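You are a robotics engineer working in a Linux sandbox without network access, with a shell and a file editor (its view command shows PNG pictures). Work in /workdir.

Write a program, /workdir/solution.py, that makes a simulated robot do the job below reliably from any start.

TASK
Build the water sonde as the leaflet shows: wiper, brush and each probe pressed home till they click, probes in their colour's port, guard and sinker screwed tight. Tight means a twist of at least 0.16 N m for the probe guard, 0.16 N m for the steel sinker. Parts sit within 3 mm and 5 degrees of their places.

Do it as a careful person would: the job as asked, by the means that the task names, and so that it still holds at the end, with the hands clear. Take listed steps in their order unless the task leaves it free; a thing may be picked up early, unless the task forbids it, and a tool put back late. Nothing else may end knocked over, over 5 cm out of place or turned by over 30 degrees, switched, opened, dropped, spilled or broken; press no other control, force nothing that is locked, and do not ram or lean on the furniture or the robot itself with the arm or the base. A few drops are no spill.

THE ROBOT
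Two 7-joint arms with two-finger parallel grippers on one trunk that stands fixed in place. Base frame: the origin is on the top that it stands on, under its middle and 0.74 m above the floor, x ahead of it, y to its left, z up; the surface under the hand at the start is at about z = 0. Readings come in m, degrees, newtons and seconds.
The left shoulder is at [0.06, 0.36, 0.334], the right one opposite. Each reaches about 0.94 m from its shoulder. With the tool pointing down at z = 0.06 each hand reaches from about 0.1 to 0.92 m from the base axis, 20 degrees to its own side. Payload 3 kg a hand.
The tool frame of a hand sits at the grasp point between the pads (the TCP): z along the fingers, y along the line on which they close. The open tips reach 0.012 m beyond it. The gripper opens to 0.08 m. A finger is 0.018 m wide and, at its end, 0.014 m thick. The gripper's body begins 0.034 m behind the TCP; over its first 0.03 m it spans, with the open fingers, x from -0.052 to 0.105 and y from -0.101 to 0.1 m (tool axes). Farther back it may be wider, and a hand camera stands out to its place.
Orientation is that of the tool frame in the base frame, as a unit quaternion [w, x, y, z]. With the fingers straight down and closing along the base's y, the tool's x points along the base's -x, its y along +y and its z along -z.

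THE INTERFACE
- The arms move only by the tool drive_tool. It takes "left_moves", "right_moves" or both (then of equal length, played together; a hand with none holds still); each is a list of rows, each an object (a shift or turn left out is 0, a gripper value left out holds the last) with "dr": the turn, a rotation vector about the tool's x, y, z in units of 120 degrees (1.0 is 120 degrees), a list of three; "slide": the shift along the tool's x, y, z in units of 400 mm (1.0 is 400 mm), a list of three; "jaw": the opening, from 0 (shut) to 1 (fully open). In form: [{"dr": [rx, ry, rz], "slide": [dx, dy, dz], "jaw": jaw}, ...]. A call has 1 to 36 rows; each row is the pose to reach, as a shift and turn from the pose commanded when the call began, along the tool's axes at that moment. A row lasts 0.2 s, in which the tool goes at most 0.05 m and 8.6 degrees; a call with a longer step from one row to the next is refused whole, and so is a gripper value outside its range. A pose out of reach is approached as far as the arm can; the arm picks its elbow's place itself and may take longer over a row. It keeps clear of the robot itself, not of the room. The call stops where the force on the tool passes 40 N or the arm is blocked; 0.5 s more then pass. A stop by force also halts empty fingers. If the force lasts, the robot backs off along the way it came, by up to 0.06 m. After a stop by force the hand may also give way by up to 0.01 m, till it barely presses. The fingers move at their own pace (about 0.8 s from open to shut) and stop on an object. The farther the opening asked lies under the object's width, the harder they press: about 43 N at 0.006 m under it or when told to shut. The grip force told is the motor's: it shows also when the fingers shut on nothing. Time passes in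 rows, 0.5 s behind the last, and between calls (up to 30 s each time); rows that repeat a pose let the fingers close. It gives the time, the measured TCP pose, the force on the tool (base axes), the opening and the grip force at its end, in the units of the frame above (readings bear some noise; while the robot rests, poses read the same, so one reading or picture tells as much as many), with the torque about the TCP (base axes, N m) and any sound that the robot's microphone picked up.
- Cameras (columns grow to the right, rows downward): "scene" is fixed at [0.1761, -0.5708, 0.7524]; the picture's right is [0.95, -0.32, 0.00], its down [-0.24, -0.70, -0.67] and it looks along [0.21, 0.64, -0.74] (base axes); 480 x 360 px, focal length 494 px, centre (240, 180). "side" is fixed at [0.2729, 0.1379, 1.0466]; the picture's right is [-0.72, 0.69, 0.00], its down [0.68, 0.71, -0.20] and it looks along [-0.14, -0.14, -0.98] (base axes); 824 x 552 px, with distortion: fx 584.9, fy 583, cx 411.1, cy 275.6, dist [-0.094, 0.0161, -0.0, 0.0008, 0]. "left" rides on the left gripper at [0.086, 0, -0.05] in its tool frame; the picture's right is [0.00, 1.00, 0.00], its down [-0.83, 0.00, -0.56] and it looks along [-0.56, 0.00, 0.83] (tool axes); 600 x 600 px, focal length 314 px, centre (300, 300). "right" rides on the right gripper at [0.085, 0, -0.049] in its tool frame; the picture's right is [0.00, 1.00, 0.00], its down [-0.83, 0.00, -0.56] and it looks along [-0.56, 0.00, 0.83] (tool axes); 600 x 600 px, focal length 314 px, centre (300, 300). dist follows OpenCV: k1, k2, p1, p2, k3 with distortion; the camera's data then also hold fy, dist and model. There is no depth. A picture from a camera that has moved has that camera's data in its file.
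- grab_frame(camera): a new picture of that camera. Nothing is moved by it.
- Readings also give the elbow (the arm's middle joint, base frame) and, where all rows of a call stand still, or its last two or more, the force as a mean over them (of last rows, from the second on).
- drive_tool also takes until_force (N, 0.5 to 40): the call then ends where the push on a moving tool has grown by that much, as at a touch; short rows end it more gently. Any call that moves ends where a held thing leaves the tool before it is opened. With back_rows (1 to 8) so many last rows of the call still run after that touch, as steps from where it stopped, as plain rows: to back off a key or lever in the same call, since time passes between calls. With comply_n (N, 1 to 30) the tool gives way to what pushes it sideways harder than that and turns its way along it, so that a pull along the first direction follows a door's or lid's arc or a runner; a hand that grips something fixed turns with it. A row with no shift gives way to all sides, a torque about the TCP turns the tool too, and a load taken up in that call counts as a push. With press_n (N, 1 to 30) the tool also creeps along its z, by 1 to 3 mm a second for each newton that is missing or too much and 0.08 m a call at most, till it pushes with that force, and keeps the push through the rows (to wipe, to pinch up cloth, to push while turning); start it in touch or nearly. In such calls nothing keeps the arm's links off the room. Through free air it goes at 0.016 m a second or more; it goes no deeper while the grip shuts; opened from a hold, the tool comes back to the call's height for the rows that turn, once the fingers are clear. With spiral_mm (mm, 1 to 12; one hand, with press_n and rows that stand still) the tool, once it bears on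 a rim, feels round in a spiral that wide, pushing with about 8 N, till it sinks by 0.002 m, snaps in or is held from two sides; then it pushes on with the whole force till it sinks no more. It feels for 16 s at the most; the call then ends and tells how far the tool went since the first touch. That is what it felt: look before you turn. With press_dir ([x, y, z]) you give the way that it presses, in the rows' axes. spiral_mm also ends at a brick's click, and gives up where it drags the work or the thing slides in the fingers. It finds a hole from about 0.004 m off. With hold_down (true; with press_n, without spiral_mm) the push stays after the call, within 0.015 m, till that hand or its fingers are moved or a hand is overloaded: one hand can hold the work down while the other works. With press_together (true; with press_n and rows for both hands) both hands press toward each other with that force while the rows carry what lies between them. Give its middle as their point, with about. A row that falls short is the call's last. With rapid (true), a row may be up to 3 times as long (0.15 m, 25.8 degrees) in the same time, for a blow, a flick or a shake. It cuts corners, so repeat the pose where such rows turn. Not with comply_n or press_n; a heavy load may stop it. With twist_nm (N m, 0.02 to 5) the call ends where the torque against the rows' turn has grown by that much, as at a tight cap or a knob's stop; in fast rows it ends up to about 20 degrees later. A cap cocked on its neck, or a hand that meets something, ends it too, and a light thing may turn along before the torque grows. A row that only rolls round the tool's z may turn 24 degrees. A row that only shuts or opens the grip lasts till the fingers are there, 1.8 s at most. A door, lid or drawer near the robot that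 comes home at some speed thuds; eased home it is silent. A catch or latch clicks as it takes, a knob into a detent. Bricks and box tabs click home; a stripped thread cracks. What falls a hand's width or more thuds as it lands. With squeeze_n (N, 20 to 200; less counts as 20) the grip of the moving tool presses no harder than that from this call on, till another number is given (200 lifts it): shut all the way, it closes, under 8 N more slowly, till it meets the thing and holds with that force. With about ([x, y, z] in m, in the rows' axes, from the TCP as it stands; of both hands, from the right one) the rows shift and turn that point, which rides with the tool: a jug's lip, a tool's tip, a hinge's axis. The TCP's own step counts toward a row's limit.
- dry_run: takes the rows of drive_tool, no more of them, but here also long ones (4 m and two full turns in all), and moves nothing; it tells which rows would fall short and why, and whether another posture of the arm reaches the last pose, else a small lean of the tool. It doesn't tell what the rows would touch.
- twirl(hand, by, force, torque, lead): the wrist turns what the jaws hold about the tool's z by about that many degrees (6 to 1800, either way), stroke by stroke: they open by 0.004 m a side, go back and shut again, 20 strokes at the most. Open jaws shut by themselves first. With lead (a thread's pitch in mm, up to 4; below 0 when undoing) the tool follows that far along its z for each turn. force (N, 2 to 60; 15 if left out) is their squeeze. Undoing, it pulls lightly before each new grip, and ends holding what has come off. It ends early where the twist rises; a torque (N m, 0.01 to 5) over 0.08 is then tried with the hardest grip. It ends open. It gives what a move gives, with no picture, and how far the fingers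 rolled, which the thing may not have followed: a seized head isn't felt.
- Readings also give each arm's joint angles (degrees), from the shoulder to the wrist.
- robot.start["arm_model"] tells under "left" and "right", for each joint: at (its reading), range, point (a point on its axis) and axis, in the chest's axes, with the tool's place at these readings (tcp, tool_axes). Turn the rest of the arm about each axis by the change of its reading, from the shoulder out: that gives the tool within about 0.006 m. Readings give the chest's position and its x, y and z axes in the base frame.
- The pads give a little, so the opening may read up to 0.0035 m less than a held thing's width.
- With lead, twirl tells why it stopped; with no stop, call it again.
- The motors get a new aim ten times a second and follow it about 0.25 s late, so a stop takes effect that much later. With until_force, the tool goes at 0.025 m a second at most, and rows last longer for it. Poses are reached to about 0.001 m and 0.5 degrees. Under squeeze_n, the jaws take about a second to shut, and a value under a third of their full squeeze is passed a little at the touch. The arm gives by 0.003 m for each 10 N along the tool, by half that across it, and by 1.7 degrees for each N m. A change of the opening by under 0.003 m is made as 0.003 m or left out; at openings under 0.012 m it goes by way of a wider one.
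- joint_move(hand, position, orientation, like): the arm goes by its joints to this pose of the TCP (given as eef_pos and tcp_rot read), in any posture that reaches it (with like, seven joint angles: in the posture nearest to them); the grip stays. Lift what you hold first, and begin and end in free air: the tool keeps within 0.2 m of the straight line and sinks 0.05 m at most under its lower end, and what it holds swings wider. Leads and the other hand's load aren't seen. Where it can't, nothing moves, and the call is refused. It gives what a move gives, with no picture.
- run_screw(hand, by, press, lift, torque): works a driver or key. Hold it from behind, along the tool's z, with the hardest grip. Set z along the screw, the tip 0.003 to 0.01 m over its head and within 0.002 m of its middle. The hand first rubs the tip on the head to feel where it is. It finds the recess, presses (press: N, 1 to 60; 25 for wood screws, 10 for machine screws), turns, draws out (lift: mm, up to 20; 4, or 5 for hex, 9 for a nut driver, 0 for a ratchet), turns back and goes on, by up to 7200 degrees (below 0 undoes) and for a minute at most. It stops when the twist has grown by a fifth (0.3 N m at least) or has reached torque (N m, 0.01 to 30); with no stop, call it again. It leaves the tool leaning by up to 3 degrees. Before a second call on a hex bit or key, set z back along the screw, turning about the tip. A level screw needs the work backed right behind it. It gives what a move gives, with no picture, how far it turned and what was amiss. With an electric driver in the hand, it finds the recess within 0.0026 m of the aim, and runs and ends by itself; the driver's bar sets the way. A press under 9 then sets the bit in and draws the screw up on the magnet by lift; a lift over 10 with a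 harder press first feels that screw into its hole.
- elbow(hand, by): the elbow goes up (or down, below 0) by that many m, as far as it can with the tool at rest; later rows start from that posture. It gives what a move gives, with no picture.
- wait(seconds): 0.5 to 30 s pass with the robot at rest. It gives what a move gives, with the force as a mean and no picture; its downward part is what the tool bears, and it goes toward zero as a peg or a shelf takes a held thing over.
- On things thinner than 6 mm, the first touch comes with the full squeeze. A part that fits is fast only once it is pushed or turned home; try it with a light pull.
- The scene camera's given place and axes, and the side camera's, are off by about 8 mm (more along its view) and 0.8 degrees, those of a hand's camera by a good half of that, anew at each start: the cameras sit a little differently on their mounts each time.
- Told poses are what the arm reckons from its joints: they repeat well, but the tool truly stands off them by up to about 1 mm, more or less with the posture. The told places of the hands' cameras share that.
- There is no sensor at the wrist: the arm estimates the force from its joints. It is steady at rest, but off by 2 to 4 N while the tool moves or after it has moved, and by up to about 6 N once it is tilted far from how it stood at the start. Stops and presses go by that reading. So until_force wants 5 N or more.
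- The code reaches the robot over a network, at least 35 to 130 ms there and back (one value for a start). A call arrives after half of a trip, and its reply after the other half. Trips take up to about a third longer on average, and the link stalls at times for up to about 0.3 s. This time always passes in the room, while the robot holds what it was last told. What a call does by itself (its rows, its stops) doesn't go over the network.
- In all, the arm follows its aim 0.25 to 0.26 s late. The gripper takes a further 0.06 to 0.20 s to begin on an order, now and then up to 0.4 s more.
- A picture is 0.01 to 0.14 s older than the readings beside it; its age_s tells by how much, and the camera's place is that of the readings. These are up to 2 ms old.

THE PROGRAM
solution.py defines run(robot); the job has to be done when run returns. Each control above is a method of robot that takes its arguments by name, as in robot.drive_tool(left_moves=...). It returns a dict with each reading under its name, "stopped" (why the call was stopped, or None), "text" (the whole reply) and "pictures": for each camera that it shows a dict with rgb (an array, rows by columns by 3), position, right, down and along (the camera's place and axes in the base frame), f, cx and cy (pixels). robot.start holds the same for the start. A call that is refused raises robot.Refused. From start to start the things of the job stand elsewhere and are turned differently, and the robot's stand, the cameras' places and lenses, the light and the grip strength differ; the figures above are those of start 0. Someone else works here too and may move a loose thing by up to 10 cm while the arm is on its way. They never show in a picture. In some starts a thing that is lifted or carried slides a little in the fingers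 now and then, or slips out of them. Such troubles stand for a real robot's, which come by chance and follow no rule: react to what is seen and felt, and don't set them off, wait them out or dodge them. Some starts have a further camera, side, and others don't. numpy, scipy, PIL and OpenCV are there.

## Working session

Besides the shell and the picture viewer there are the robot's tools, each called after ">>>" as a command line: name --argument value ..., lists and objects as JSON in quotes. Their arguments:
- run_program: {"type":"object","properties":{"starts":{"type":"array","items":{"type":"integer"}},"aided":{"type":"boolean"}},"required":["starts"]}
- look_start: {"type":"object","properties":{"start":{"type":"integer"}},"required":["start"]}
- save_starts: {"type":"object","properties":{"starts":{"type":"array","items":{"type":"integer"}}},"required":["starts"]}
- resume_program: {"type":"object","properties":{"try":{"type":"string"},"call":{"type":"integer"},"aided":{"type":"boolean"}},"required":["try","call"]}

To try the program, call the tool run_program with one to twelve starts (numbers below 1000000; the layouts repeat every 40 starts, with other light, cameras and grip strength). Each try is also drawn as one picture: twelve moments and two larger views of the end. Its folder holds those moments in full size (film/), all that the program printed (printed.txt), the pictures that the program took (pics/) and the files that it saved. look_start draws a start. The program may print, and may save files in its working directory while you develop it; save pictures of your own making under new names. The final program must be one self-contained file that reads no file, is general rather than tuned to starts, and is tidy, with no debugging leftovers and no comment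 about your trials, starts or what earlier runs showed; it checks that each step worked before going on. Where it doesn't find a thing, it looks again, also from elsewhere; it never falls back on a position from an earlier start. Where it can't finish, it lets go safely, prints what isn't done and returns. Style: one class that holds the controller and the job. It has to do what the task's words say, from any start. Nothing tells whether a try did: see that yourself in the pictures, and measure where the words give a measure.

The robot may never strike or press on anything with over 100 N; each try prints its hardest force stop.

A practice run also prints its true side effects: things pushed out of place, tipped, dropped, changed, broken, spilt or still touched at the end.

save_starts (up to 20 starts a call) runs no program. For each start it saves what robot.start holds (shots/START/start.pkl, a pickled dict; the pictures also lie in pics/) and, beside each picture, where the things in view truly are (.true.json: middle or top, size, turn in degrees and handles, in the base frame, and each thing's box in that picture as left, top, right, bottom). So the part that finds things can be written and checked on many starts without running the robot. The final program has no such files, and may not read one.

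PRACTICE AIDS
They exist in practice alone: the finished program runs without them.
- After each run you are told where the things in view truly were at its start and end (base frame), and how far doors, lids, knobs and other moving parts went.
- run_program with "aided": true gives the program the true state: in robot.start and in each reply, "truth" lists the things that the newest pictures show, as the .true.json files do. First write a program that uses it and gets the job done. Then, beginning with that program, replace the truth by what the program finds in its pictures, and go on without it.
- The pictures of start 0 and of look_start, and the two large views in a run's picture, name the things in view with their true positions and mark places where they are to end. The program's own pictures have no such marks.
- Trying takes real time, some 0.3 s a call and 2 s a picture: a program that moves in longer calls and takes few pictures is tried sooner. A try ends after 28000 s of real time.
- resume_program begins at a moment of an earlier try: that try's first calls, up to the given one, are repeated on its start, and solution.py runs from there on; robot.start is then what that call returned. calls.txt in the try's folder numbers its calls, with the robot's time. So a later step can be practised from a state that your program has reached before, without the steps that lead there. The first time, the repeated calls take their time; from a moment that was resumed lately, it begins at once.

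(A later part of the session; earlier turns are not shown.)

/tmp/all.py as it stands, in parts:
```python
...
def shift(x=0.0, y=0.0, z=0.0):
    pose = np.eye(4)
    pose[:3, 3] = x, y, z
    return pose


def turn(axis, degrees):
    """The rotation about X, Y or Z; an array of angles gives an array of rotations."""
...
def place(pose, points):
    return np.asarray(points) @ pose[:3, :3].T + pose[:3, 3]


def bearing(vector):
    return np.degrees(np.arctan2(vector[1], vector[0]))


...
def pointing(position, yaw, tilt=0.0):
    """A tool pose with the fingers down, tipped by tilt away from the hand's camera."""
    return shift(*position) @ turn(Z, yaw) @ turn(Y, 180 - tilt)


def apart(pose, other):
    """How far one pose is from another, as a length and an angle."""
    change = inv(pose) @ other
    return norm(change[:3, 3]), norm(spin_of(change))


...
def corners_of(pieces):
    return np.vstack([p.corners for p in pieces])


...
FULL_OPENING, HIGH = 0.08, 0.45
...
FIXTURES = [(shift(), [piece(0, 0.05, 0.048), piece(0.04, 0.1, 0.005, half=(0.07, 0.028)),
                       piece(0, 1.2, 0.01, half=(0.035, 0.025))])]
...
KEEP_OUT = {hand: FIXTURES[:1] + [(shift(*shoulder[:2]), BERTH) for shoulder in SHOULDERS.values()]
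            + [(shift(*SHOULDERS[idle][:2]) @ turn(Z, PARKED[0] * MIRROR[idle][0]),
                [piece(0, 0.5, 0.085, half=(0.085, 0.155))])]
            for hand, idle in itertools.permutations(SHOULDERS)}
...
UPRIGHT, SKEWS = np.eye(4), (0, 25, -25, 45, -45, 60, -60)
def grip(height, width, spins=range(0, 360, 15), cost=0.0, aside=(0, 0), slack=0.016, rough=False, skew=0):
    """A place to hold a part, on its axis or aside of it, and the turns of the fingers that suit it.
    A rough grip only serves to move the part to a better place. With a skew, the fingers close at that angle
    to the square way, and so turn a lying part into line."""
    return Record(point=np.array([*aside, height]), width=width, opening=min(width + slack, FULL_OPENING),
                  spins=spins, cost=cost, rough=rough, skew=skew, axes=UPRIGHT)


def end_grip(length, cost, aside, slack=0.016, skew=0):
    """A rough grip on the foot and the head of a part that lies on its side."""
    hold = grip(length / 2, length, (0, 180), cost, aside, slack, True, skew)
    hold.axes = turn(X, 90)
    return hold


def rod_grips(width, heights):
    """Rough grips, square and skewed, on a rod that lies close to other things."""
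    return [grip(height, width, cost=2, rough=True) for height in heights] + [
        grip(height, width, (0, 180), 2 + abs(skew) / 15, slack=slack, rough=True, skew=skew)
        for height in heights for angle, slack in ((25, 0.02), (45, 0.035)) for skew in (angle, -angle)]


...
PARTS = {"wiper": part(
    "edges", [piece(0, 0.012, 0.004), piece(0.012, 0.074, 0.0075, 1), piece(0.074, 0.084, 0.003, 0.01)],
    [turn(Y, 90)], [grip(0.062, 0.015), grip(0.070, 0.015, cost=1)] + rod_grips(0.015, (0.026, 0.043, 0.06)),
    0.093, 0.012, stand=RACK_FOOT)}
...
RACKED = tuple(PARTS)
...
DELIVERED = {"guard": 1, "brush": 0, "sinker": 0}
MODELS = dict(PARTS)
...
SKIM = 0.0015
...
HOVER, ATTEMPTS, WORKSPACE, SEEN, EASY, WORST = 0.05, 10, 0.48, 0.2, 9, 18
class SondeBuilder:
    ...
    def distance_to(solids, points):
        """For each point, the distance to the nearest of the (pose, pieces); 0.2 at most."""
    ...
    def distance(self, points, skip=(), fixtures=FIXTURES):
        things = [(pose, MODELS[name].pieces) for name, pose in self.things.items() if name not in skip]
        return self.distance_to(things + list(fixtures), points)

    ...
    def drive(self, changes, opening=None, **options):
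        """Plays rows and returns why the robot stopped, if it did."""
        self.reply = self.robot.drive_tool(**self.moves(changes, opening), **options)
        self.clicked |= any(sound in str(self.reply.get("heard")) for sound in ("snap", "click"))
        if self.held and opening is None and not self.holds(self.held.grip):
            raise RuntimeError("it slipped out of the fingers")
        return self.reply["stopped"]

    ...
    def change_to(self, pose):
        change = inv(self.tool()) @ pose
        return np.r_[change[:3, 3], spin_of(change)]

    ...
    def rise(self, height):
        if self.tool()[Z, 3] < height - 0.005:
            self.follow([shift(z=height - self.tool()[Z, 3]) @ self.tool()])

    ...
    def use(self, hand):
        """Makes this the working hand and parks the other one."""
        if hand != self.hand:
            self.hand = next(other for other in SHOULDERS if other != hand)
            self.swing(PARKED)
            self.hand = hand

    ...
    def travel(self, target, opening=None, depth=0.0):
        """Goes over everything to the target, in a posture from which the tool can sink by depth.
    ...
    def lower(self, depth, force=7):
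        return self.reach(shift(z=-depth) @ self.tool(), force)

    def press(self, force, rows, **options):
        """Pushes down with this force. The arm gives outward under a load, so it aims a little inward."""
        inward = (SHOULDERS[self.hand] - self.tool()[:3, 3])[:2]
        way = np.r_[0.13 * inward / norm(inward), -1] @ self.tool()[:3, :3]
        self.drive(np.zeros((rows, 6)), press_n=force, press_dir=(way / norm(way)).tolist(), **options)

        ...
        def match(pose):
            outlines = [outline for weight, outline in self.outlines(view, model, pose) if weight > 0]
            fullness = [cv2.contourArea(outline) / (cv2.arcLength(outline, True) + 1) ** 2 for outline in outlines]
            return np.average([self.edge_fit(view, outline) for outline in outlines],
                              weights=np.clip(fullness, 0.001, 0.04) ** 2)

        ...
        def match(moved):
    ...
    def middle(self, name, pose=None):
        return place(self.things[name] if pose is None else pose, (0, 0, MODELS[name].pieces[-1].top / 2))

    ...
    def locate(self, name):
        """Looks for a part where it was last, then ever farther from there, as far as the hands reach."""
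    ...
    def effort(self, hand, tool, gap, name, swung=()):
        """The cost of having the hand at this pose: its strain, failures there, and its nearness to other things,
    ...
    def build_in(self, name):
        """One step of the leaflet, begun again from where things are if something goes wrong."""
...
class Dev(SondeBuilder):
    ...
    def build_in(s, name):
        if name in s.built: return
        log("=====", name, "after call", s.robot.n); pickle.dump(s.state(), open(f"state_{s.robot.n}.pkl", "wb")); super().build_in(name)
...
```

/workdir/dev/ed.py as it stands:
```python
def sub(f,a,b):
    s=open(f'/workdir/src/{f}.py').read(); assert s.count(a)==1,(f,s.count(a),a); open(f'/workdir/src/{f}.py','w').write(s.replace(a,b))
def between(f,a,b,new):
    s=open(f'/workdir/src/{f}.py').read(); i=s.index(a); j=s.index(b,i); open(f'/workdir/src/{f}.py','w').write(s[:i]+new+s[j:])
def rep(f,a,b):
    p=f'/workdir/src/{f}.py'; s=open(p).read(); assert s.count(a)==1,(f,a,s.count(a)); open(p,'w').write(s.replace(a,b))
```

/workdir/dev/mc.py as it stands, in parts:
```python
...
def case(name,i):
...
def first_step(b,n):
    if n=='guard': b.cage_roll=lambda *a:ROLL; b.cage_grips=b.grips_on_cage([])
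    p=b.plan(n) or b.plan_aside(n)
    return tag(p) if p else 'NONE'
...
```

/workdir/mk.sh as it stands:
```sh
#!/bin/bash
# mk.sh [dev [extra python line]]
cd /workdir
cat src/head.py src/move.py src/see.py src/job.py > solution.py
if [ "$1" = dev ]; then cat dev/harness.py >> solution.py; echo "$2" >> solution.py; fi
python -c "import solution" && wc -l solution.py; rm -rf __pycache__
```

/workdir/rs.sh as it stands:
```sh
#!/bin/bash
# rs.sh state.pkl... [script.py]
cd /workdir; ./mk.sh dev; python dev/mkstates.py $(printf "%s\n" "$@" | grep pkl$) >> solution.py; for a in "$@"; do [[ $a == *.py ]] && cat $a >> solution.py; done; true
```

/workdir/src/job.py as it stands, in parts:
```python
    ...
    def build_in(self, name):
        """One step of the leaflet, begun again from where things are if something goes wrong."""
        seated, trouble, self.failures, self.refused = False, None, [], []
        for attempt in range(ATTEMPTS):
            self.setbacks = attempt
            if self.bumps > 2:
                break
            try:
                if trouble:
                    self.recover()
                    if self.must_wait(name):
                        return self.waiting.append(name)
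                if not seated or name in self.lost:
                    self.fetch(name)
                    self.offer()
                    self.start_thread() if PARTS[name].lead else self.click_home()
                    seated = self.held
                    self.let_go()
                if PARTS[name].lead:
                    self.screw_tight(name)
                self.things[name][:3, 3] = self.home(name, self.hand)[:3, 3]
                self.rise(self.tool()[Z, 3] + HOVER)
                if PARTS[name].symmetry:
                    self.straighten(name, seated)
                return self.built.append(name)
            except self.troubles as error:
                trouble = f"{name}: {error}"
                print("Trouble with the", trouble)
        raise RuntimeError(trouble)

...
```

```bash
cd /workdir; for r in $(ls runs | cut -c1-3 | sort -u | tail -22); do n=$(ls -d runs/${r}_* | wc -l); echo -n "$r n=$n: "; cat runs/${r}_*/printed.txt | grep -c "dropped" | tr '\n' ' '; for d in runs/${r}_*; do x=$(grep "slipped" $d/printed.txt | sed 's/Trouble with the //; s/:.*//; s/ probe//' | tr '\n' ','); [ -n "$x" ] && echo -n "${d#*start}:$x$(grep -q 'is built' $d/printed.txt || echo FAIL) "; done; echo; done
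```

```text
053 n=12: 0 276:guard, 278:blue,guard, 282:yellow,green, 284:green, 295:sinker, 
054 n=12: 0 320:blue,sinker, 321:sinker,sinker,sinker, 323:purple,sinker,sinker,sinker, 325:blue,guard,guard, 
055 n=1: 0 
056 n=12: 0 340:red, 343:guard,FAIL 345:guard, 347:guard,guard,guard,sinker,FAIL 349:guard, 351:guard, 
057 n=4: 0 
058 n=1: 0 
059 n=1: 0 
060 n=12: 0 356:blue,blue,guard, 358:sinker,sinker, 359:wiper,blue,guard,sinker, 360:guard,guard,FAIL 
061 n=12: 0 
062 n=12: 0 367:wiper,yellow, 383:guard,FAIL 
063 n=1: 0 
064 n=12: 0 404:sinker, 405:blue,blue,guard,sinker, 406:guard,sinker,FAIL 410:red,green,purple, 413:guard,FAIL 415:guard, 
065 n=2: 0 
066 n=1: 0 
067 n=1: 0 
068 n=1: 0 
069 n=1: 0 
070 n=6: 0 405:sinker it slipped out of the fingers,FAIL 415:sinker it slipped out of the fingers,sinker it slipped out of the fingers,FAIL 
071 n=1: 0 413:guard,FAIL 
072 n=12: 0 419:guard,guard,FAIL 424:guard, 426:guard,guard,guard, 
073 n=8: 32 1000:yellow,guard, 1002:purple,guard,sinker, 1005:guard, 1009:wiper,guard, 
074 n=10: 42 1013:yellow, 1014:yellow,sinker, 1018:brush,FAIL 
```

```bash
cd /workdir; cat > /tmp/e3.py <<'EOF'
import sys; sys.path.insert(0,'/workdir/dev')
from ed import rep
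rep('job','''    # ---------------------------------------------------------------- handling the parts
''','''    def openness(self, name, corners):
        """How much room the fingers and the hand have at a part with these corners."""
        above = corners.mean(axis=0, keepdims=True) + (0, 0, 0.05)
        return min(self.distance(corners, (name,)).min() + 0.06, 0.13,
                   max(self.distance(above, (name,), KEEP_OUT[hand])[0] for hand in self.seats))

    def plan_sweep(self, name):
        """The best way to push a part into the open with the shut fingers; None if there is none."""
        pose, tips, best = self.things[name], self.fingers(0), Record(cost=WORST + self.setbacks, hand=None)
        corners, axis = place(pose, corners_of(PARTS[name].pieces)), bearing(pose[:2, X if name == "brush" else Z])
        for heading in range(0, 360, 30):
            way, steps = turn(Z, axis + heading)[:3, X], []
            while len(steps) < 7:
                moved = corners + 0.02 * (len(steps) + 1) * way
                if self.distance(moved + (0, 0, 0.002), (name,)).min() < 0.001:
                    break
                steps.append(self.openness(name, moved))
            ...
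        return best if best.hand else None

    # ---------------------------------------------------------------- handling the parts
''')
EOF
cat > dev/sw.py <<'EOF'
import sys,os; sys.path.insert(0,'/workdir/dev'); os.chdir('/workdir/dev')
from mc import *
import re
def openness(self, name, corners):
    above = corners.mean(axis=0, keepdims=True) + (0, 0, 0.05)
    return min(self.distance(corners, (name,)).min() + 0.06, 0.13,
               max(self.distance(above, (name,), KEEP_OUT[hand])[0] for hand in self.seats))
def plan_sweep(self,name,drag=False):
    pose, fingers, best = self.things[name], np.vstack(self.fingers(0)), Record(cost=30, hand=None)
    corners, axis = place(pose, corners_of(PARTS[name].pieces)), bearing(pose[:2, X if name == "brush" else Z])
    now=openness(self,name,corners); middle=corners.mean(axis=0)
    for heading in range(0, 360, 180 if drag else 30):
        way, gains = turn(Z, axis + heading)[:3, X], []
        for k in range(1,8):
            moved = corners + 0.02 * k * way
            if self.distance(moved + (0, 0, 0.002), (name,)).min() < 0.001: break
            gains.append(openness(self,name, moved)-now-0.001*k)
        if not gains or max(gains)<0.004: continue
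        for yaw,tilt in itertools.product(range(0,360,15),(0,25,-25,45,-45)):
            tool=pointing(middle*(1,1,0),yaw,tilt); tool=shift(z=SKIM+(corners[:,Z].max() if drag else 0)-place(tool,fingers)[:,Z].min())@tool
            low=place(tool,fingers); low=low[low[:,Z]<corners[:,Z].max()+0.003]
            tool=shift(*(middle-low.mean(axis=0))[:2])@tool
            back=0
            while not drag and self.distance_to([(pose,PARTS[name].pieces)],place(shift(*-back*way)@tool,fingers)).min()<0.004: back+=0.003
            tool=shift(*-back*way)@tool
            for hand in self.seats:
                worst=self.effort(hand,tool,0,name)
                for k,gain in enumerate(gains,1):
                    if worst-200*max(gains)>best.cost-12: break
                    worst=max(worst,self.effort(hand,shift(*(0.02*k+0.004)*way)@tool,0,name))
                    cost=worst+12-200*gain+abs(tilt)/15+(0 if heading%90==0 else 2)
                    if gain>0.004 and worst<WORST and cost<best.cost: best=Record(cost=cost,hand=hand,tool=tool,move=0.02*k*way,heading=heading,tilt=tilt,gain=gain,worst=worst)
    return best if best.hand else None
if __name__=='__main__':
    L0=[l for f in('/tmp/mc_a','/tmp/mc_b') for l in open(f) if 'NONE' in l]
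    for l in L0[int(sys.argv[1])::2]:
        m=re.match(r'(.*?) (\d+) layout',l); name,i=m[1],int(m[2]); out=[]
        for drag in (False,True):
            s,b=case(name,i); t=time.time(); txt=''
            if not drag:
                keep=b.things; b.things={k:v for k,v in keep.items() if k==name or k not in DELIVERED}; txt='loose! ' if first_step(b,name)!='NONE' else ''; b.things=keep
            for _ in range(3):
                p=plan_sweep(b,name,drag)
                if not p: txt+='NOSWEEP'; break
                b.things[name]=shift(*p.move)@b.things[name]; r=first_step(b,name); txt+=f'h{p.heading}t{p.tilt}L{norm(p.move):.2f}w{p.worst:.0f}>{r} '
                if r!='NONE': break
            out.append(txt+f' {time.time()-t:.0f}s')
        print(l.split(' zz')[0],'|',' | '.join(out),flush=True)
EOF
(OMP_NUM_THREADS=1 /tmp/py /workdir/dev/sw.py 0 > /tmp/sw0 2>&1 & OMP_NUM_THREADS=1 /tmp/py /workdir/dev/sw.py 1 > /tmp/sw1 2>&1; wait); cat /tmp/sw0 /tmp/sw1
```

```text
purple probe 7 layout 14 rel [-0.107  0.04 ] | loose! NOSWEEP 4s | NOSWEEP 0s
purple probe 34 layout 29 rel [0.059 0.07 ] | NOSWEEP 5s | NOSWEEP 0s
purple probe 53 layout 10 rel [0.064 0.062] | NOSWEEP 4s | NOSWEEP 0s
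purple probe 67 layout 3 rel [-0.057  0.381] | NOSWEEP 6s | NOSWEEP 1s
wiper 3 layout 34 rel [0.022 0.206] | NOSWEEP 8s | NOSWEEP 1s
wiper 13 layout 29 rel [-0.073  0.106] | NOSWEEP 5s | NOSWEEP 1s
wiper 26 layout 10 rel [-0.141  0.122] | NOSWEEP 7s | NOSWEEP 1s
wiper 41 layout 7 rel [-0.126  0.058] | NOSWEEP 6s | NOSWEEP 0s
wiper 49 layout 9 rel [-0.046  0.062] | NOSWEEP 4s | NOSWEEP 0s
wiper 68 layout 25 rel [-0.045  0.087] | loose! NOSWEEP 7s | h180t-25L0.04w2>rx[25]110:12  5s
wiper 93 layout 21 rel [0.027 0.092] | NOSWEEP 3s | h180t25L0.08w6>NONE NOSWEEP 4s
wiper 96 layout 0 rel [-0.029  0.174] | h0t-25L0.14w7>rx110:8  12s | NOSWEEP 2s
yellow probe 7 layout 14 rel [-0.107  0.04 ] | loose! NOSWEEP 4s | NOSWEEP 0s
yellow probe 13 layout 22 rel [ 0.145 -0.014] | loose! NOSWEEP 11s | h180t-25L0.02w2>rx92:14  5s
yellow probe 25 layout 22 rel [0.095 0.013] | loose! NOSWEEP 5s | h0t25L0.02w2>NONE NOSWEEP 4s
yellow probe 46 layout 30 rel [-0.025  0.111] | loose! NOSWEEP 4s | NOSWEEP 0s
yellow probe 51 layout 31 rel [-0.046  0.088] | NOSWEEP 5s | h180t-25L0.12w3>r67:8  3s
purple probe 12 layout 30 rel [0.116 0.079] | loose! NOSWEEP 8s | NOSWEEP 1s
purple probe 51 layout 30 rel [0.064 0.107] | loose! NOSWEEP 7s | NOSWEEP 1s
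purple probe 57 layout 8 rel [0.097 0.029] | NOSWEEP 9s | NOSWEEP 1s
wiper 2 layout 25 rel [-0.057  0.094] | loose! h270t-25L0.02w6>rx[-45]-80:12  9s | h0t-25L0.08w2>lx[-25]-92:10  5s
wiper 8 layout 14 rel [-0.107  0.04 ] | loose! NOSWEEP 3s | NOSWEEP 0s
wiper 14 layout 22 rel [ 0.106 -0.012] | loose! NOSWEEP 4s | NOSWEEP 0s
wiper 31 layout 15 rel [-0.179  0.211] | NOSWEEP 4s | NOSWEEP 1s
wiper 44 layout 14 rel [-0.006  0.118] | NOSWEEP 4s | NOSWEEP 0s
wiper 50 layout 8 rel [-0.141  0.225] | NOSWEEP 7s | NOSWEEP 1s
wiper 79 layout 17 rel [-0.08   0.096] | loose! h60t0L0.10w3>r92:13  8s | NOSWEEP 0s
wiper 94 layout 0 rel [-0.2    0.047] | h60t-45L0.02w9>rx[-25]92:10  15s | h180t-25L0.02w6>lx[-25]92:14  6s
wiper 98 layout 24 rel [-0.057 -0.056] | NOSWEEP 6s | NOSWEEP 0s
yellow probe 12 layout 29 rel [-0.06   0.097] | NOSWEEP 5s | NOSWEEP 1s
yellow probe 15 layout 35 rel [0.028 0.128] | NOSWEEP 8s | h0t-25L0.14w3>l67:10  3s
yellow probe 29 layout 30 rel [0.056 0.065] | loose! NOSWEEP 4s | NOSWEEP 0s
yellow probe 48 layout 8 rel [-0.105  0.332] | NOSWEEP 5s | NOSWEEP 0s
```

```bash
cd /workdir; cat > dev/swv.py <<'EOF'
import sys,os; sys.path.insert(0,'/workdir/dev'); os.chdir('/workdir/dev')
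from mc import *
import re
def top(b,name,extra=(),size=300,half=0.2):
    im=np.full((size,size,3),255,np.uint8); c=b.middle(name)[:2]
    px=lambda P:np.round(np.c_[-(P[:,1]-c[1]),-(P[:,0]-c[0])]*size/2/half+size/2).astype(np.int32)
    items=[(p,MODELS[n].pieces,n) for n,p in b.things.items()]+[(p,pc,'fix') for p,pc in FIXTURES]
    polys=[]
    for p,pcs,n in items:
        for q in pcs:
            P=place(p,q.corners); h=min(P[:,2].max(),0.25); g=int(230-800*h)
            polys.append((1 if n==name else h,cv2.convexHull(px(P)),(0,0,255) if n==name else (g,g,g) if n not in DELIVERED else (255,g,0)))
    for h,P,col in sorted(polys,key=first): cv2.fillConvexPoly(im,P,col)
    for P in extra:
        for u in px(P): cv2.circle(im,tuple(map(int,u)),1,(0,160,0),-1)
    cv2.rectangle(im,(0,0),(size-1,size-1),(0,0,0)); return im
if __name__=='__main__':
    ims=[]
    for l in [l for f in('/tmp/sw0','/tmp/sw1') for l in open(f) if 'loose' not in l]:
        m=re.match(r'(.*?) (\d+) layout',l); s,b=case(m[1],int(m[2])); im=top(b,m[1],size=260); cv2.putText(im,f'{m[1][:6]} {m[2]} {"".join(b_[0] for b_ in b.seats)}',(4,14),0,0.5,(0,120,0),1); ims.append(im)
    ims+=[ims[0]*0]*(-len(ims)%5)
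    cv2.imwrite('/tmp/swv.png',np.vstack([np.hstack(ims[i:i+5]) for i in range(0,len(ims),5)]))
EOF
OMP_NUM_THREADS=1 /tmp/py /workdir/dev/swv.py
```

```text
(no output)
```

View /tmp/swv.png

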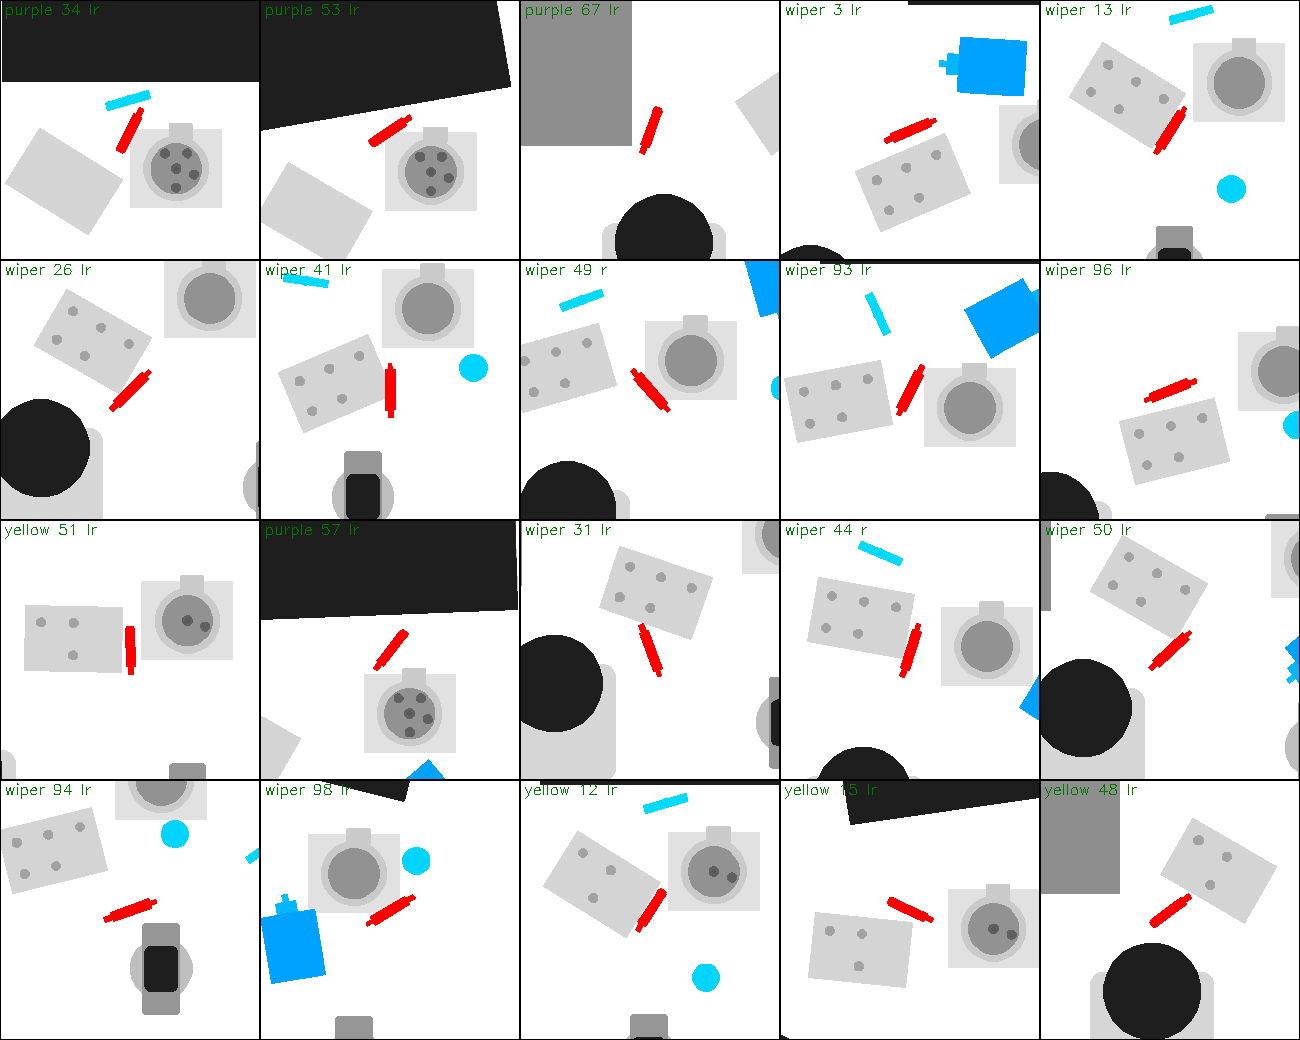

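```bash
cd /workdir; cat > dev/sw.py <<'EOF'
import sys,os; sys.path.insert(0,'/workdir/dev'); os.chdir('/workdir/dev')
from mc import *
import re
def plan_drag(self,name,why):
    pose, fingers, options = self.things[name], np.vstack(self.fingers(0)), []
    corners = place(pose, corners_of(PARTS[name].pieces))
    grasps=self.grasps(name,pose,pose,True)
    ways=[]
    for sign in (1,-1):
        for k in range(1,8):
            slide=shift(*(sign*0.02*k*pose[:3,Z]*(1,1,0)))
            if self.distance(place(slide,corners)+(0,0,0.002),(name,)).min()<0.0005: break
            ease=min(g.cost+self.effort(h,slide@pose@g.approach,g.grip.opening,name) for g in grasps for h in self.seats)
            why.append(f'{sign*k}:{ease:.0f}')
            if ease<WORST+5: ways.append((ease+k*0.3,slide))
    if not ways: return None
    for height,yaw,tilt in itertools.product((0.02,0.04,0.06),range(0,360,15),(0,20,-20,35,-35,50,-50)):
        tool=pointing((0,0,0),yaw,tilt); tips=place(tool,fingers); 
        tool=shift(*place(pose,(0,0,height))+(0,0,0.007)-tips[tips[:,Z]<tips[:,Z].min()+0.001].mean(axis=0))@tool
        for hand in self.seats:
            start=self.effort(hand,tool,0,name)
            if start<WORST+5:
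                for ease,slide in ways:
                    worst=max(start,self.effort(hand,slide@tool,0,name),self.effort(hand,shift(*slide[:3,3]/2)@tool,0,name))
                    if worst<WORST+5: options.append((worst+ease+abs(tilt)/15,Record(hand=hand,tool=tool,slide=slide,tilt=tilt,worst=worst,ease=ease)))
    return min(options,key=first)[1] if options else None
if __name__=='__main__':
    L0=[l for f in('/tmp/mc_a','/tmp/mc_b') for l in open(f) if 'NONE' in l]
    for l in L0[int(sys.argv[1])::2]:
        m=re.match(r'(.*?) (\d+) layout',l); name,i=m[1],int(m[2]); out=[]
        s,b=case(name,i); b.things={k:v for k,v in b.things.items() if k==name or k not in DELIVERED}
        if first_step(b,name)!='NONE': continue
        t=time.time(); why=[]; p=plan_drag(b,name,why)
        if p: b.things[name]=p.slide@b.things[name]; txt=f't{p.tilt}L{norm(p.slide[:3,3]):.2f}w{p.worst:.0f}e{p.ease:.0f}>{first_step(b,name)}'
        else: txt='NO '+' '.join(why)
        print(name,i,txt,f'{time.time()-t:.0f}s',flush=True)
EOF
(OMP_NUM_THREADS=1 /tmp/py /workdir/dev/sw.py 0 > /tmp/sx0 2>&1 & OMP_NUM_THREADS=1 /tmp/py /workdir/dev/sw.py 1 > /tmp/sx1 2>&1; wait); cat /tmp/sx0 /tmp/sx1
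```

```text
purple probe 34 NO  0s
purple probe 53 NO  0s
purple probe 67 t-50L0.10w3e8>rx-80:9 21s
wiper 3 t0L0.06w2e2>r80:9 41s
wiper 13 t-20L0.08w6e4>r-92:12 15s
wiper 26 NO 1:inf 2:inf 3:inf -1:inf 5s
wiper 41 NO  0s
wiper 49 NO  0s
wiper 93 t0L0.14w3e3>r-80:9 17s
wiper 96 t-35L0.06w1e6>rx-92:6 27s
yellow probe 51 t-20L0.08w2e3>r80:10 31s
purple probe 57 NO 1:inf 2s
wiper 31 t0L0.14w17e8>l45:7 13s
wiper 44 NO -1:12 2s
wiper 50 t-50L0.08w9e10>r67:14 13s
wiper 94 t-35L0.14w2e3>l55:7 30s
wiper 98 NO  0s
yellow probe 12 t-20L0.10w2e4>r-92:16 18s
yellow probe 15 t0L0.12w2e6>l55:11 37s
yellow probe 48 NO 1:inf 2:inf 3s
```

```bash
cd /workdir; cat dev/mkstates.py; cat > /tmp/drag_test.py <<'EOF'
def SCRIPT(b):
    name = "yellow probe"
    b.lost.add(name); b.locate(name)
    for tilt, yaw, d in ((0, 0, 0.04), (25, 0, -0.04), (-25, 180, 0.04), (45, 90, -0.04)):
        pose = b.things[name]; fingers = np.vstack(b.fingers(0)); options = []
        slide = shift(*(d * pose[:3, Z] * (1, 1, 0)))
        for height, yaw, t in itertools.product((0.024, 0.04, 0.058), range(0, 360, 10), (tilt, tilt + 10, tilt - 10)):
            tool = pointing((0, 0, 0), yaw, t); tips = place(tool, fingers)
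            tool = shift(*place(pose, (0, 0, height)) + (0, 0, 0.007) - tips[tips[:, Z] < tips[:, Z].min() + 0.001].mean(axis=0)) @ tool
            for hand in b.seats:
                options.append((max(b.effort(hand, tool, 0, name), b.effort(hand, slide @ tool, 0, name)), hand, tool, height, yaw, t))
        c, hand, tool, *info = min(options, key=first); print(tilt, c, hand, info, "axis", bearing(pose[:2, Z]))
        if c > 25: continue
        b.use(hand); b.travel(shift(z=HOVER) @ tool, 0, HOVER); b.lower(HOVER + 0.004, 6)
        print("touch", (b.tool() - tool)[:3, 3])
        rows = np.linspace(0, b.change_to(slide @ b.tool()), 11)[1:]
        b.drive(rows, press_n=6, press_dir=(-b.tool()[Z, :3]).tolist())
        b.rise(0.15); before = b.middle(name); b.locate(name)
        print("wanted", slide[:3, 3], "went", b.middle(name) - before, "axis", bearing(b.things[name][:2, Z]))
EOF
./rs.sh runs/074_start1017/state_369.pkl /tmp/drag_test.py
```

```text
import sys,pickle,base64,os,re
out=[]
for p in sys.argv[1:]:
    n=int(re.search(r'state_(\d+)',p)[1]); f=open(os.path.dirname(p)+'/rec.pkl','rb'); q=None
    for k in range(n+1):
        r=pickle.load(f)[2]
        if not isinstance(r,str) and 'left_joint angles' in r: q=list(r['left_joint angles'])+list(r['right_joint angles'])
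    out.append((q,base64.b64encode(open(p,'rb').read()).decode()))
print('STATE =',repr(out))
1677 solution.py
```

>>> resume_program --try "074_start1017" --call 369 --aided true

```text
start 1017: the program ran to its end; ended at 676 s after 20 calls; force stops 0; side effects: none; picture: runs/075_start1017/film.png
truly, at the start (base frame, m): wiper motor middle [0.245, 0.138, 0.052], turned -68.0 degrees; acidity probe middle [0.272, 0.203, 0.047], turned -68.0 degrees; conductivity probe middle [0.207, 0.231, 0.047], turned -68.0 degrees; oxygen probe middle [0.291, 0.157, 0.047], turned -68.0 degrees; turbidity probe middle [0.226, 0.184, 0.047], turned -68.0 degrees; nitrate probe middle [0.253, 0.25, 0.047], turned -68.0 degrees; wiper brush middle [0.414, -0.239, 0.008], turned -171.0 degrees; probe guard middle [0.218, -0.135, 0.043], turned -52.0 degrees; steel sinker middle [0.526, -0.181, 0.011], turned 99.0 degrees; leaflet middle [0.511, 0.105, 0.133], turned -76.0 degrees; extraction cartridge middle [0.295, 0.441, 0.047], turned -90.0 degrees; bleed knob middle [0.39, 0.46, 0.01], turned -90.0 degrees; extraction cartridge middle [0.295, 0.487, 0.047], turned -90.0 degrees; probe block middle [0.249, 0.194, 0.011], turned -68.0 degrees; flow valve middle [0.245, 0.441, 0.025], turned -90.0 degrees; vacuum gauge middle [0.4, 0.55, 0.017], turned -90.0 degrees
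truly, at the end (base frame, m): wiper motor middle [0.29, 0.0, 0.135], turned -115.0 degrees; acidity probe middle [0.261, 0.0, 0.13], turned -2.0 degrees; conductivity probe middle [0.281, -0.028, 0.13], turned -146.0 degrees; oxygen probe middle [0.424, 0.014, 0.007], turned 8.0 degrees; turbidity probe middle [0.314, 0.017, 0.13], turned 117.0 degrees; nitrate probe middle [0.281, 0.027, 0.13], turned -106.0 degrees; wiper brush middle [0.414, -0.239, 0.008], turned -171.0 degrees; probe guard middle [0.189, -0.24, 0.066], turned -64.0 degrees; steel sinker middle [0.526, -0.181, 0.011], turned 99.0 degrees; leaflet middle [0.511, 0.105, 0.133], turned -76.0 degrees; probe block middle [0.251, 0.193, 0.011], turned -67.0 degrees; leaflet middle [0.604, 0.74, 0.133], turned -90.0 degrees
0 inf left [0.024, 0, 0] axis 97.33815153615359
25 inf left [0.024, 0, 25] axis 97.33815153615359
-25 inf left [0.024, 0, -25] axis 97.33815153615359
45 inf left [0.024, 0, 45] axis 97.33815153615359
time 675.5
```

```bash
cd /workdir; cat > dev/sw2.py <<'EOF'
import sys,os; sys.path.insert(0,'/workdir/dev'); os.chdir('/workdir/dev')
from mc import *
import re
L0=[l for f in('/tmp/sx0','/tmp/sx1') for l in open(f)]
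for l in L0[int(sys.argv[1])::2]:
    m=re.match(r'(.*?) (\d+) ',l); name,i=m[1],int(m[2]); out=[]
    s,b=case(name,i); b.things={k:v for k,v in b.things.items() if k==name or k not in DELIVERED}
    keep=b.things; b.things={k:v for k,v in keep.items() if k==name or k in b.built or k not in PARTS}; out.append('noprobes '+first_step(b,name)); b.things=keep
    g=PARTS[name].grips; w=g[0].width
    PARTS[name].grips=g+[grip(0.042,w,(0,180),6,slack=0.056,rough=True,skew=k) for k in (60,-60)]; out.append('skew60 '+first_step(b,name))
    PARTS[name].grips=g+[grip(h,w,(0,180),4,slack=sl,rough=True,skew=k) for h in (0.017,0.03,0.05,0.068) for k,sl in ((0,.008),(12,.012),(-12,.012),(25,.016),(-25,.016),(35,.022),(-35,.022))]; out.append('dense '+first_step(b,name))
    PARTS[name].grips=g
    print(name,i,'drag' if ' NO ' not in l else '-',*out,sep=' | ',flush=True)
EOF
(OMP_NUM_THREADS=1 /tmp/py /workdir/dev/sw2.py 0 > /tmp/sy0 2>&1 & OMP_NUM_THREADS=1 /tmp/py /workdir/dev/sw2.py 1 > /tmp/sy1 2>&1; wait); sort /tmp/sy0 /tmp/sy1
```

```text
purple probe | 34 | - | noprobes NONE | skew60 NONE | dense rx[12]-110:17
purple probe | 53 | - | noprobes NONE | skew60 NONE | dense NONE
purple probe | 57 | - | noprobes NONE | skew60 NONE | dense rx[12]67:12
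purple probe | 67 | drag | noprobes NONE | skew60 NONE | dense NONE
wiper | 13 | drag | noprobes NONE | skew60 NONE | dense NONE
wiper | 26 | - | noprobes NONE | skew60 NONE | dense NONE
wiper | 3 | drag | noprobes NONE | skew60 NONE | dense NONE
wiper | 31 | drag | noprobes rx[-45]110:16 | skew60 NONE | dense NONE
wiper | 41 | - | noprobes NONE | skew60 NONE | dense rx[35]80:15
wiper | 44 | - | noprobes rx[45]55:16 | skew60 NONE | dense NONE
wiper | 49 | - | noprobes NONE | skew60 NONE | dense NONE
wiper | 50 | drag | noprobes rx-67:10 | skew60 NONE | dense rx[12]-80:17
wiper | 93 | drag | noprobes rx[-45]-80:14 | skew60 NONE | dense lx[-35]92:18
wiper | 94 | drag | noprobes rx[-45]-130:13 | skew60 lx[60]67:14 | dense NONE
wiper | 96 | drag | noprobes NONE | skew60 NONE | dense NONE
wiper | 98 | - | noprobes NONE | skew60 NONE | dense NONE
yellow probe | 12 | drag | noprobes NONE | skew60 NONE | dense NONE
yellow probe | 15 | drag | noprobes rx-110:14 | skew60 rx[60]80:15 | dense lx[12]-92:13
yellow probe | 48 | - | noprobes rx110:11 | skew60 NONE | dense NONE
yellow probe | 51 | drag | noprobes rx110:11 | skew60 NONE | dense NONE
```

```bash
cd /workdir; cat > /tmp/e4.py <<'EOF'
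import sys; sys.path.insert(0,'/workdir/dev')
from ed import rep
rep('head','''    return Record(point=np.array([*aside, height]), width=width, opening=min(width + slack, FULL_OPENING),
''','''    angle = np.radians(abs(skew))
    opening = (width + slack + 0.018 * np.sin(angle)) / np.cos(angle)
    return Record(point=np.array([*aside, height]), width=width, opening=min(opening, FULL_OPENING),
''')
rep('head','''def end_grip(length, cost, aside, slack=0.016, skew=0):''','''def end_grip(length, cost, aside, skew=0):''')
rep('head','''(0, 180), cost, aside, slack, True, skew)''','''(0, 180), cost, aside, rough=True, skew=skew)''')
rep('head','''def rod_grips(width, heights):
    """Rough grips, square and skewed, on a rod that lies close to other things."""
    return [grip(height, width, cost=2, rough=True) for height in heights] + [
        grip(height, width, (0, 180), 2 + abs(skew) / 15, slack=slack, rough=True, skew=skew)
        for height in heights for angle, slack in ((25, 0.02), (45, 0.035)) for skew in (angle, -angle)]
''','''def rod_grips(width):
    """Rough grips, square and skewed, on a rod that lies close to other things."""
    return [grip(height, width, cost=2, rough=True) for height in (0.024, 0.04, 0.058)] + [
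        grip(height, width, (0, 180), 3 + abs(skew) / 20 + 30 * abs(height - 0.04), slack=0.009, rough=True, skew=skew)
        for height in (0.018, 0.029, 0.04, 0.052, 0.064) for skew in (0, 12, -12, 24, -24, 35, -35, 45, -45)]
''')
rep('head','''rod_grips(0.015, (0.026, 0.043, 0.06)),
    0.093''','''rod_grips(0.015),
    0.093''')
rep('head','''grip(0.066, 0.014, cost=1)]
    + rod_grips(0.014, (0.024, 0.04, 0.058))
''','''grip(0.066, 0.014, cost=1)] + rod_grips(0.014)
''')
rep('head','''(x, 0), 0.016 + abs(skew) / 1100, True, skew)
       for height''','''(x, 0), rough=True, skew=skew)
       for height''')
rep('head','''    + [end_grip(0.015, 3 + abs(skew) / 20, (x, 0), 0.016 + abs(skew) / 1100, skew)
       for x in (-0.022, 0, 0.022) for skew in SKEWS],
''','''    + [end_grip(0.015, 3 + abs(skew) / 20, (x, 0), skew) for x in (-0.022, 0, 0.022) for skew in SKEWS],
''')
rep('head','''(-0.008, y), 0.016 + abs(skew) / 2500, skew)''','''(-0.008, y), skew)''')
EOF
python /tmp/e4.py; sed -i 's/yellow probe/purple probe/' /tmp/drag_test.py;  ./rs.sh runs/074_start1017/state_291.pkl /tmp/drag_test.py
```

```text
1677 solution.py
```

>>> resume_program --try "074_start1017" --call 291 --aided true

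```text
start 1017: the program ran to its end; ended at 705 s after 104 calls; force stops 0; side effects: none; picture: runs/076_start1017/film.png
truly, at the start (base frame, m): wiper motor middle [0.245, 0.138, 0.052], turned -68.0 degrees; acidity probe middle [0.272, 0.203, 0.047], turned -68.0 degrees; conductivity probe middle [0.207, 0.231, 0.047], turned -68.0 degrees; oxygen probe middle [0.291, 0.157, 0.047], turned -68.0 degrees; turbidity probe middle [0.226, 0.184, 0.047], turned -68.0 degrees; nitrate probe middle [0.253, 0.25, 0.047], turned -68.0 degrees; wiper brush middle [0.414, -0.239, 0.008], turned -171.0 degrees; probe guard middle [0.218, -0.135, 0.043], turned -52.0 degrees; steel sinker middle [0.526, -0.181, 0.011], turned 99.0 degrees; leaflet middle [0.511, 0.105, 0.133], turned -76.0 degrees; extraction cartridge middle [0.295, 0.441, 0.047], turned -90.0 degrees; bleed knob middle [0.39, 0.46, 0.01], turned -90.0 degrees; extraction cartridge middle [0.295, 0.487, 0.047], turned -90.0 degrees; probe block middle [0.249, 0.194, 0.011], turned -68.0 degrees; flow valve middle [0.245, 0.441, 0.025], turned -90.0 degrees; vacuum gauge middle [0.4, 0.55, 0.017], turned -90.0 degrees
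truly, at the end (base frame, m): wiper motor middle [0.29, 0.0, 0.135], turned -115.0 degrees; acidity probe middle [0.261, 0.0, 0.13], turned -2.0 degrees; conductivity probe middle [0.281, -0.028, 0.13], turned -146.0 degrees; oxygen probe middle [0.424, 0.014, 0.007], turned 8.0 degrees; turbidity probe middle [0.314, 0.017, 0.13], turned 117.0 degrees; nitrate probe middle [0.331, 0.105, 0.007], turned 141.0 degrees; wiper brush middle [0.414, -0.239, 0.008], turned -171.0 degrees; probe guard middle [0.189, -0.24, 0.066], turned -64.0 degrees; steel sinker middle [0.526, -0.181, 0.011], turned 99.0 degrees; leaflet middle [0.511, 0.105, 0.133], turned -76.0 degrees; probe block middle [0.251, 0.193, 0.011], turned -67.0 degrees
0 2.1263439779226263 left [0.024, 20, -10] axis -119.43847959884732
touch [ 0.0011 -0.0003 -0.0001]
wanted [-0.0197 -0.0348  0.    ] went [-0.0098 -0.0134  0.    ] axis -129.0660332667735
25 5.328876370010038 right [0.058, 310, 25] axis -129.0660332667735
touch [ 0.0001  0.0007 -0.0001]
wanted [ 0.0252  0.0311 -0.    ] went [ 0.0249  0.0306 -0.    ] axis -129.17886605182724
-25 0.9998515704540791 left [0.04, 20, -15] axis -129.17886605182724
touch [-0.0012 -0.0002  0.    ]
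wanted [-0.0253 -0.031  -0.    ] went [-0.0238 -0.0277  0.    ] axis -128.76110726403786
45 inf left [0.024, 0, 45] axis -128.76110726403786
time 704.8
```

```bash
cd /workdir; cat > /tmp/e5.py <<'EOF'
import sys; sys.path.insert(0,'/workdir/dev')
from ed import rep
rep('job','''    def free_spots(self, name, hemmed):''','''    def toil(self, name, pose, grasps):
        """The cost of the easiest of these grasps on a part that lies at this pose."""
        return min((grasp.cost + self.effort(hand, pose @ grasp.approach, grasp.grip.opening, name)
                    for grasp in grasps for hand in self.seats), default=np.inf)

    def free_spots(self, name, hemmed):''')
rep('job','''        goals = [(cost + min(grasp.cost + self.effort(hand, pose @ grasp.approach, grasp.grip.opening, name)
                             for grasp in grasps for hand in self.seats), pose)
''','''        goals = [(cost + self.toil(name, pose, grasps), pose)
''')
rep('job','''    # ---------------------------------------------------------------- handling the parts
''','''    def plan_drag(self, name):
        """A plan to drag a lying rod along its axis, under the shut fingers, to where it can be taken."""
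        pose, slides, options = self.things[name], [], []
        spine = place(pose, np.linspace((0, 0, 0), (0, 0, PARTS[name].pieces[-1].top), 9))
        grasps = [grasp for grasp in self.grasps(name, pose, pose, rough=True) if not grasp.grip.skew]
        for way in np.outer((1, -1), pose[:3, Z] * (1, 1, 0)):
            for length in np.arange(0.025, 0.14, 0.025):
                if self.distance(spine + length * way, (name,)).min() < 0.002:
                    break
                slides.append((20 * length + self.toil(name, shift(*length * way) @ pose, grasps), length * way))
        slides = [(cost, slide) for cost, slide in slides if cost < WORST]
        for point, yaw, tilt in itertools.product(spine[2:7:2], range(0, 360, 15), range(-51, 52, 17)):
            tips = place(pointing((0, 0, -0.007), yaw, tilt), self.fingers(0)[0] * (1, 0, 1))
            tool = pointing(point - tips[tips[:, Z] < tips[:, Z].min() + 0.001].mean(axis=0), yaw, tilt)
            for hand in self.seats:
                start = self.effort(hand, tool, 0, name)
                for cost, slide in slides * int(start < WORST):
                    worst = max(start, *(self.effort(hand, shift(*slide / k) @ tool, 0, name) for k in (1, 1.5, 3)))
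                    if worst < WORST:
                        options.append(Record(cost=cost + worst + abs(tilt) / 15, hand=hand, tool=tool, slide=slide))
        return min(options, key=lambda option: option.cost, default=None)

    # ---------------------------------------------------------------- handling the parts
''')
rep('job','''    def make_room(self, name):
        """Moves the nearest loose part away from one that no hand gets at."""
        self.lost.add(name)
''','''    def drag(self, plan):
        self.use(plan.hand)
        self.failures.append((self.hand, plan.tool))
        self.travel(shift(z=HOVER) @ plan.tool, 0, HOVER)
        self.lower(HOVER + 0.005, 6)
        if apart(self.tool(), plan.tool)[0] > 0.004:
            raise RuntimeError("the fingers did not come down on it")
        self.press(6, int(norm(plan.slide) / 0.004), plan.slide)
        self.rise(self.tool()[Z, 3] + HOVER)

    def make_room(self, name):
        """Frees a part that no hand gets at: a lying rod is dragged out, or else the nearest loose part is moved."""
        self.lost.add(name)
        plan = name in RACKED and abs(self.things[name][Z, Z]) < 0.5 and self.plan_drag(name)
        if plan:
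            self.drag(plan)
            self.things[name] = shift(*plan.slide) @ self.things[name]
            return
''')
rep('move','''    def press(self, force, rows, **options):
        """Pushes down with this force. The arm gives outward under a load, so it aims a little inward."""
''','''    def press(self, force, rows, slide=(0, 0, 0), **options):
        """Pushes down with this force, on the spot or along a slide.
        The arm gives outward under a load, so it aims a little inward."""
''')
rep('move','''        self.drive(np.zeros((rows, 6)), press_n=force,''','''        changes = np.linspace(0, np.r_[slide @ self.tool()[:3, :3], 0, 0, 0], rows + 1)[1:]
        self.drive(changes, press_n=force,''')
EOF
python /tmp/e5.py; ./mk.sh dev; cat > dev/sw3.py <<'EOF'
import sys,os; sys.path.insert(0,'/workdir/dev'); os.chdir('/workdir/dev')
from mc import *
import re
L0=[l for f in('/tmp/mc_a','/tmp/mc_b') for l in open(f) if 'NONE' in l]
for l in L0[int(sys.argv[1])::2]:
    m=re.match(r'(.*?) (\d+) layout',l); name,i=m[1],int(m[2]); s,b=case(name,i); txt=''; t=time.time()
    for stage in (0,1):
        r=first_step(b,name); txt+=r+f' {time.time()-t:.0f}s '
        if r!='NONE': break
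        p=b.plan_drag(name)
        if p: b.things[name]=shift(*p.slide)@b.things[name]; txt+=f'drag {norm(p.slide):.3f} c{p.cost:.0f} {time.time()-t:.0f}s > '+first_step(b,name); break
        b.things={k:v for k,v in b.things.items() if k==name or k not in DELIVERED}; txt+='| noloose '
    print(name,i,txt,flush=True)
EOF
(OMP_NUM_THREADS=1 timeout 560 /tmp/py /workdir/dev/sw3.py 0 > /tmp/sz0 2>&1 & OMP_NUM_THREADS=1 timeout 560 /tmp/py /workdir/dev/sw3.py 1 > /tmp/sz1 2>&1; wait); sort /tmp/sz0 /tmp/sz1
```

```text
1720 solution.py
purple probe 12 NONE 7s | noloose r67:10 18s 
purple probe 34 rx[24]-110:17 8s 
purple probe 51 NONE 8s | noloose r55:10 22s 
purple probe 53 NONE 6s | noloose NONE 18s | noloose 
purple probe 57 rx[12]67:12 7s 
purple probe 67 NONE 5s drag 0.100 c15 18s > lx45:10
purple probe 7 NONE 4s drag 0.025 c26 15s > rx92:17
wiper 13 NONE 6s drag 0.050 c10 15s > rx-92:6
wiper 14 NONE 6s | noloose r55:7 15s 
wiper 2 NONE 6s drag 0.100 c15 18s > lx[-24]-92:10
wiper 26 NONE 7s | noloose NONE 18s | noloose 
wiper 3 NONE 6s drag 0.100 c14 22s > rx-92:8
wiper 31 NONE 6s drag 0.125 c26 14s > l45:10
wiper 41 NONE 7s | noloose rx[35]80:16 17s 
wiper 44 NONE 4s | noloose NONE 14s | noloose 
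wiper 49 NONE 3s | noloose NONE 8s | noloose 
wiper 50 rx[12]-92:15 6s 
wiper 68 NONE 8s drag 0.050 c15 24s > rx[24]92:9
wiper 79 NONE 6s drag 0.025 c9 19s > rx-92:10
wiper 8 rx[-12]-110:17 4s 
wiper 93 NONE 7s | noloose rx[-35]80:18 25s 
wiper 94 rx[-35]110:16 7s 
wiper 96 NONE 7s drag 0.050 c10 33s > rx-92:7
wiper 98 lx[-35]110:18 5s 
yellow probe 12 NONE 7s drag 0.100 c9 21s > r-92:16
yellow probe 13 NONE 6s drag 0.025 c16 16s > rx110:15
yellow probe 15 rx[45]80:16 8s 
yellow probe 25 NONE 7s drag 0.025 c17 18s > rx110:13
yellow probe 29 NONE 7s | noloose rx45:8 17s 
yellow probe 46 rx[-12]110:13 7s 
yellow probe 48 NONE 6s | noloose NONE 21s | noloose 
yellow probe 51 NONE 6s drag 0.075 c6 31s > r80:11
yellow probe 7 NONE 4s drag 0.025 c26 14s > rx92:17
```

```bash
cd /workdir; cat > /tmp/only_brush.py <<'EOF'
def SCRIPT(b):
    b.rests["brush"] = PARTS["brush"].rests; b.lost.add("brush"); b.build_in("brush"); print("built", b.built[-1])
EOF
./rs.sh runs/074_start1011/state_290.pkl runs/074_start1016/state_357.pkl runs/074_start1018/state_421.pkl runs/074_start1019/state_310.pkl /tmp/only_brush.py
```

```text
1720 solution.py
```

>>> resume_program --try "074_start1011" --call 290 --aided true

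```text
start 1011: the program ran to its end; ended at 724 s after 115 calls; force stops 0; side effects: none; picture: runs/077_start1011/film.png
truly, at the start (base frame, m): wiper motor middle [0.335, 0.214, 0.052], turned -114.0 degrees; acidity probe middle [0.401, 0.239, 0.047], turned -114.0 degrees; conductivity probe middle [0.375, 0.305, 0.047], turned -114.0 degrees; oxygen probe middle [0.38, 0.193, 0.047], turned -114.0 degrees; turbidity probe middle [0.355, 0.259, 0.047], turned -114.0 degrees; nitrate probe middle [0.421, 0.285, 0.047], turned -114.0 degrees; wiper brush middle [0.44, 0.07, 0.008], turned -120.0 degrees; probe guard middle [0.216, -0.178, 0.043], turned 156.0 degrees; steel sinker middle [0.483, -0.193, 0.011], turned -15.0 degrees; bleed knob middle [0.39, 0.46, 0.01], turned -90.0 degrees; extraction cartridge middle [0.295, 0.441, 0.047], turned -90.0 degrees; vacuum gauge middle [0.4, 0.55, 0.017], turned -90.0 degrees; extraction cartridge middle [0.295, 0.487, 0.047], turned -90.0 degrees; extraction cartridge middle [0.295, 0.533, 0.047], turned -90.0 degrees; extraction cartridge middle [0.295, 0.579, 0.047], turned -90.0 degrees; leaflet middle [0.586, 0.112, 0.133], turned -87.0 degrees
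truly, at the end (base frame, m): wiper motor middle [0.29, 0.0, 0.135], turned -149.0 degrees; acidity probe middle [0.261, 0.0, 0.13], turned 177.0 degrees; conductivity probe middle [0.281, -0.028, 0.13], turned -149.0 degrees; oxygen probe middle [0.314, -0.017, 0.13], turned -26.0 degrees; turbidity probe middle [0.313, 0.017, 0.13], turned 127.0 degrees; nitrate probe middle [0.281, 0.027, 0.13], turned -37.0 degrees; wiper brush middle [0.29, 0.0, 0.176], turned -90.0 degrees; probe guard middle [0.216, -0.178, 0.043], turned 156.0 degrees; steel sinker middle [0.483, -0.193, 0.011], turned -15.0 degrees; leaflet middle [0.586, 0.112, 0.133], turned -87.0 degrees; probe block middle [0.378, 0.249, 0.011], turned -114.0 degrees; leaflet middle [0.604, 0.74, 0.133], turned -90.0 degrees
built brush
time 723.5
```

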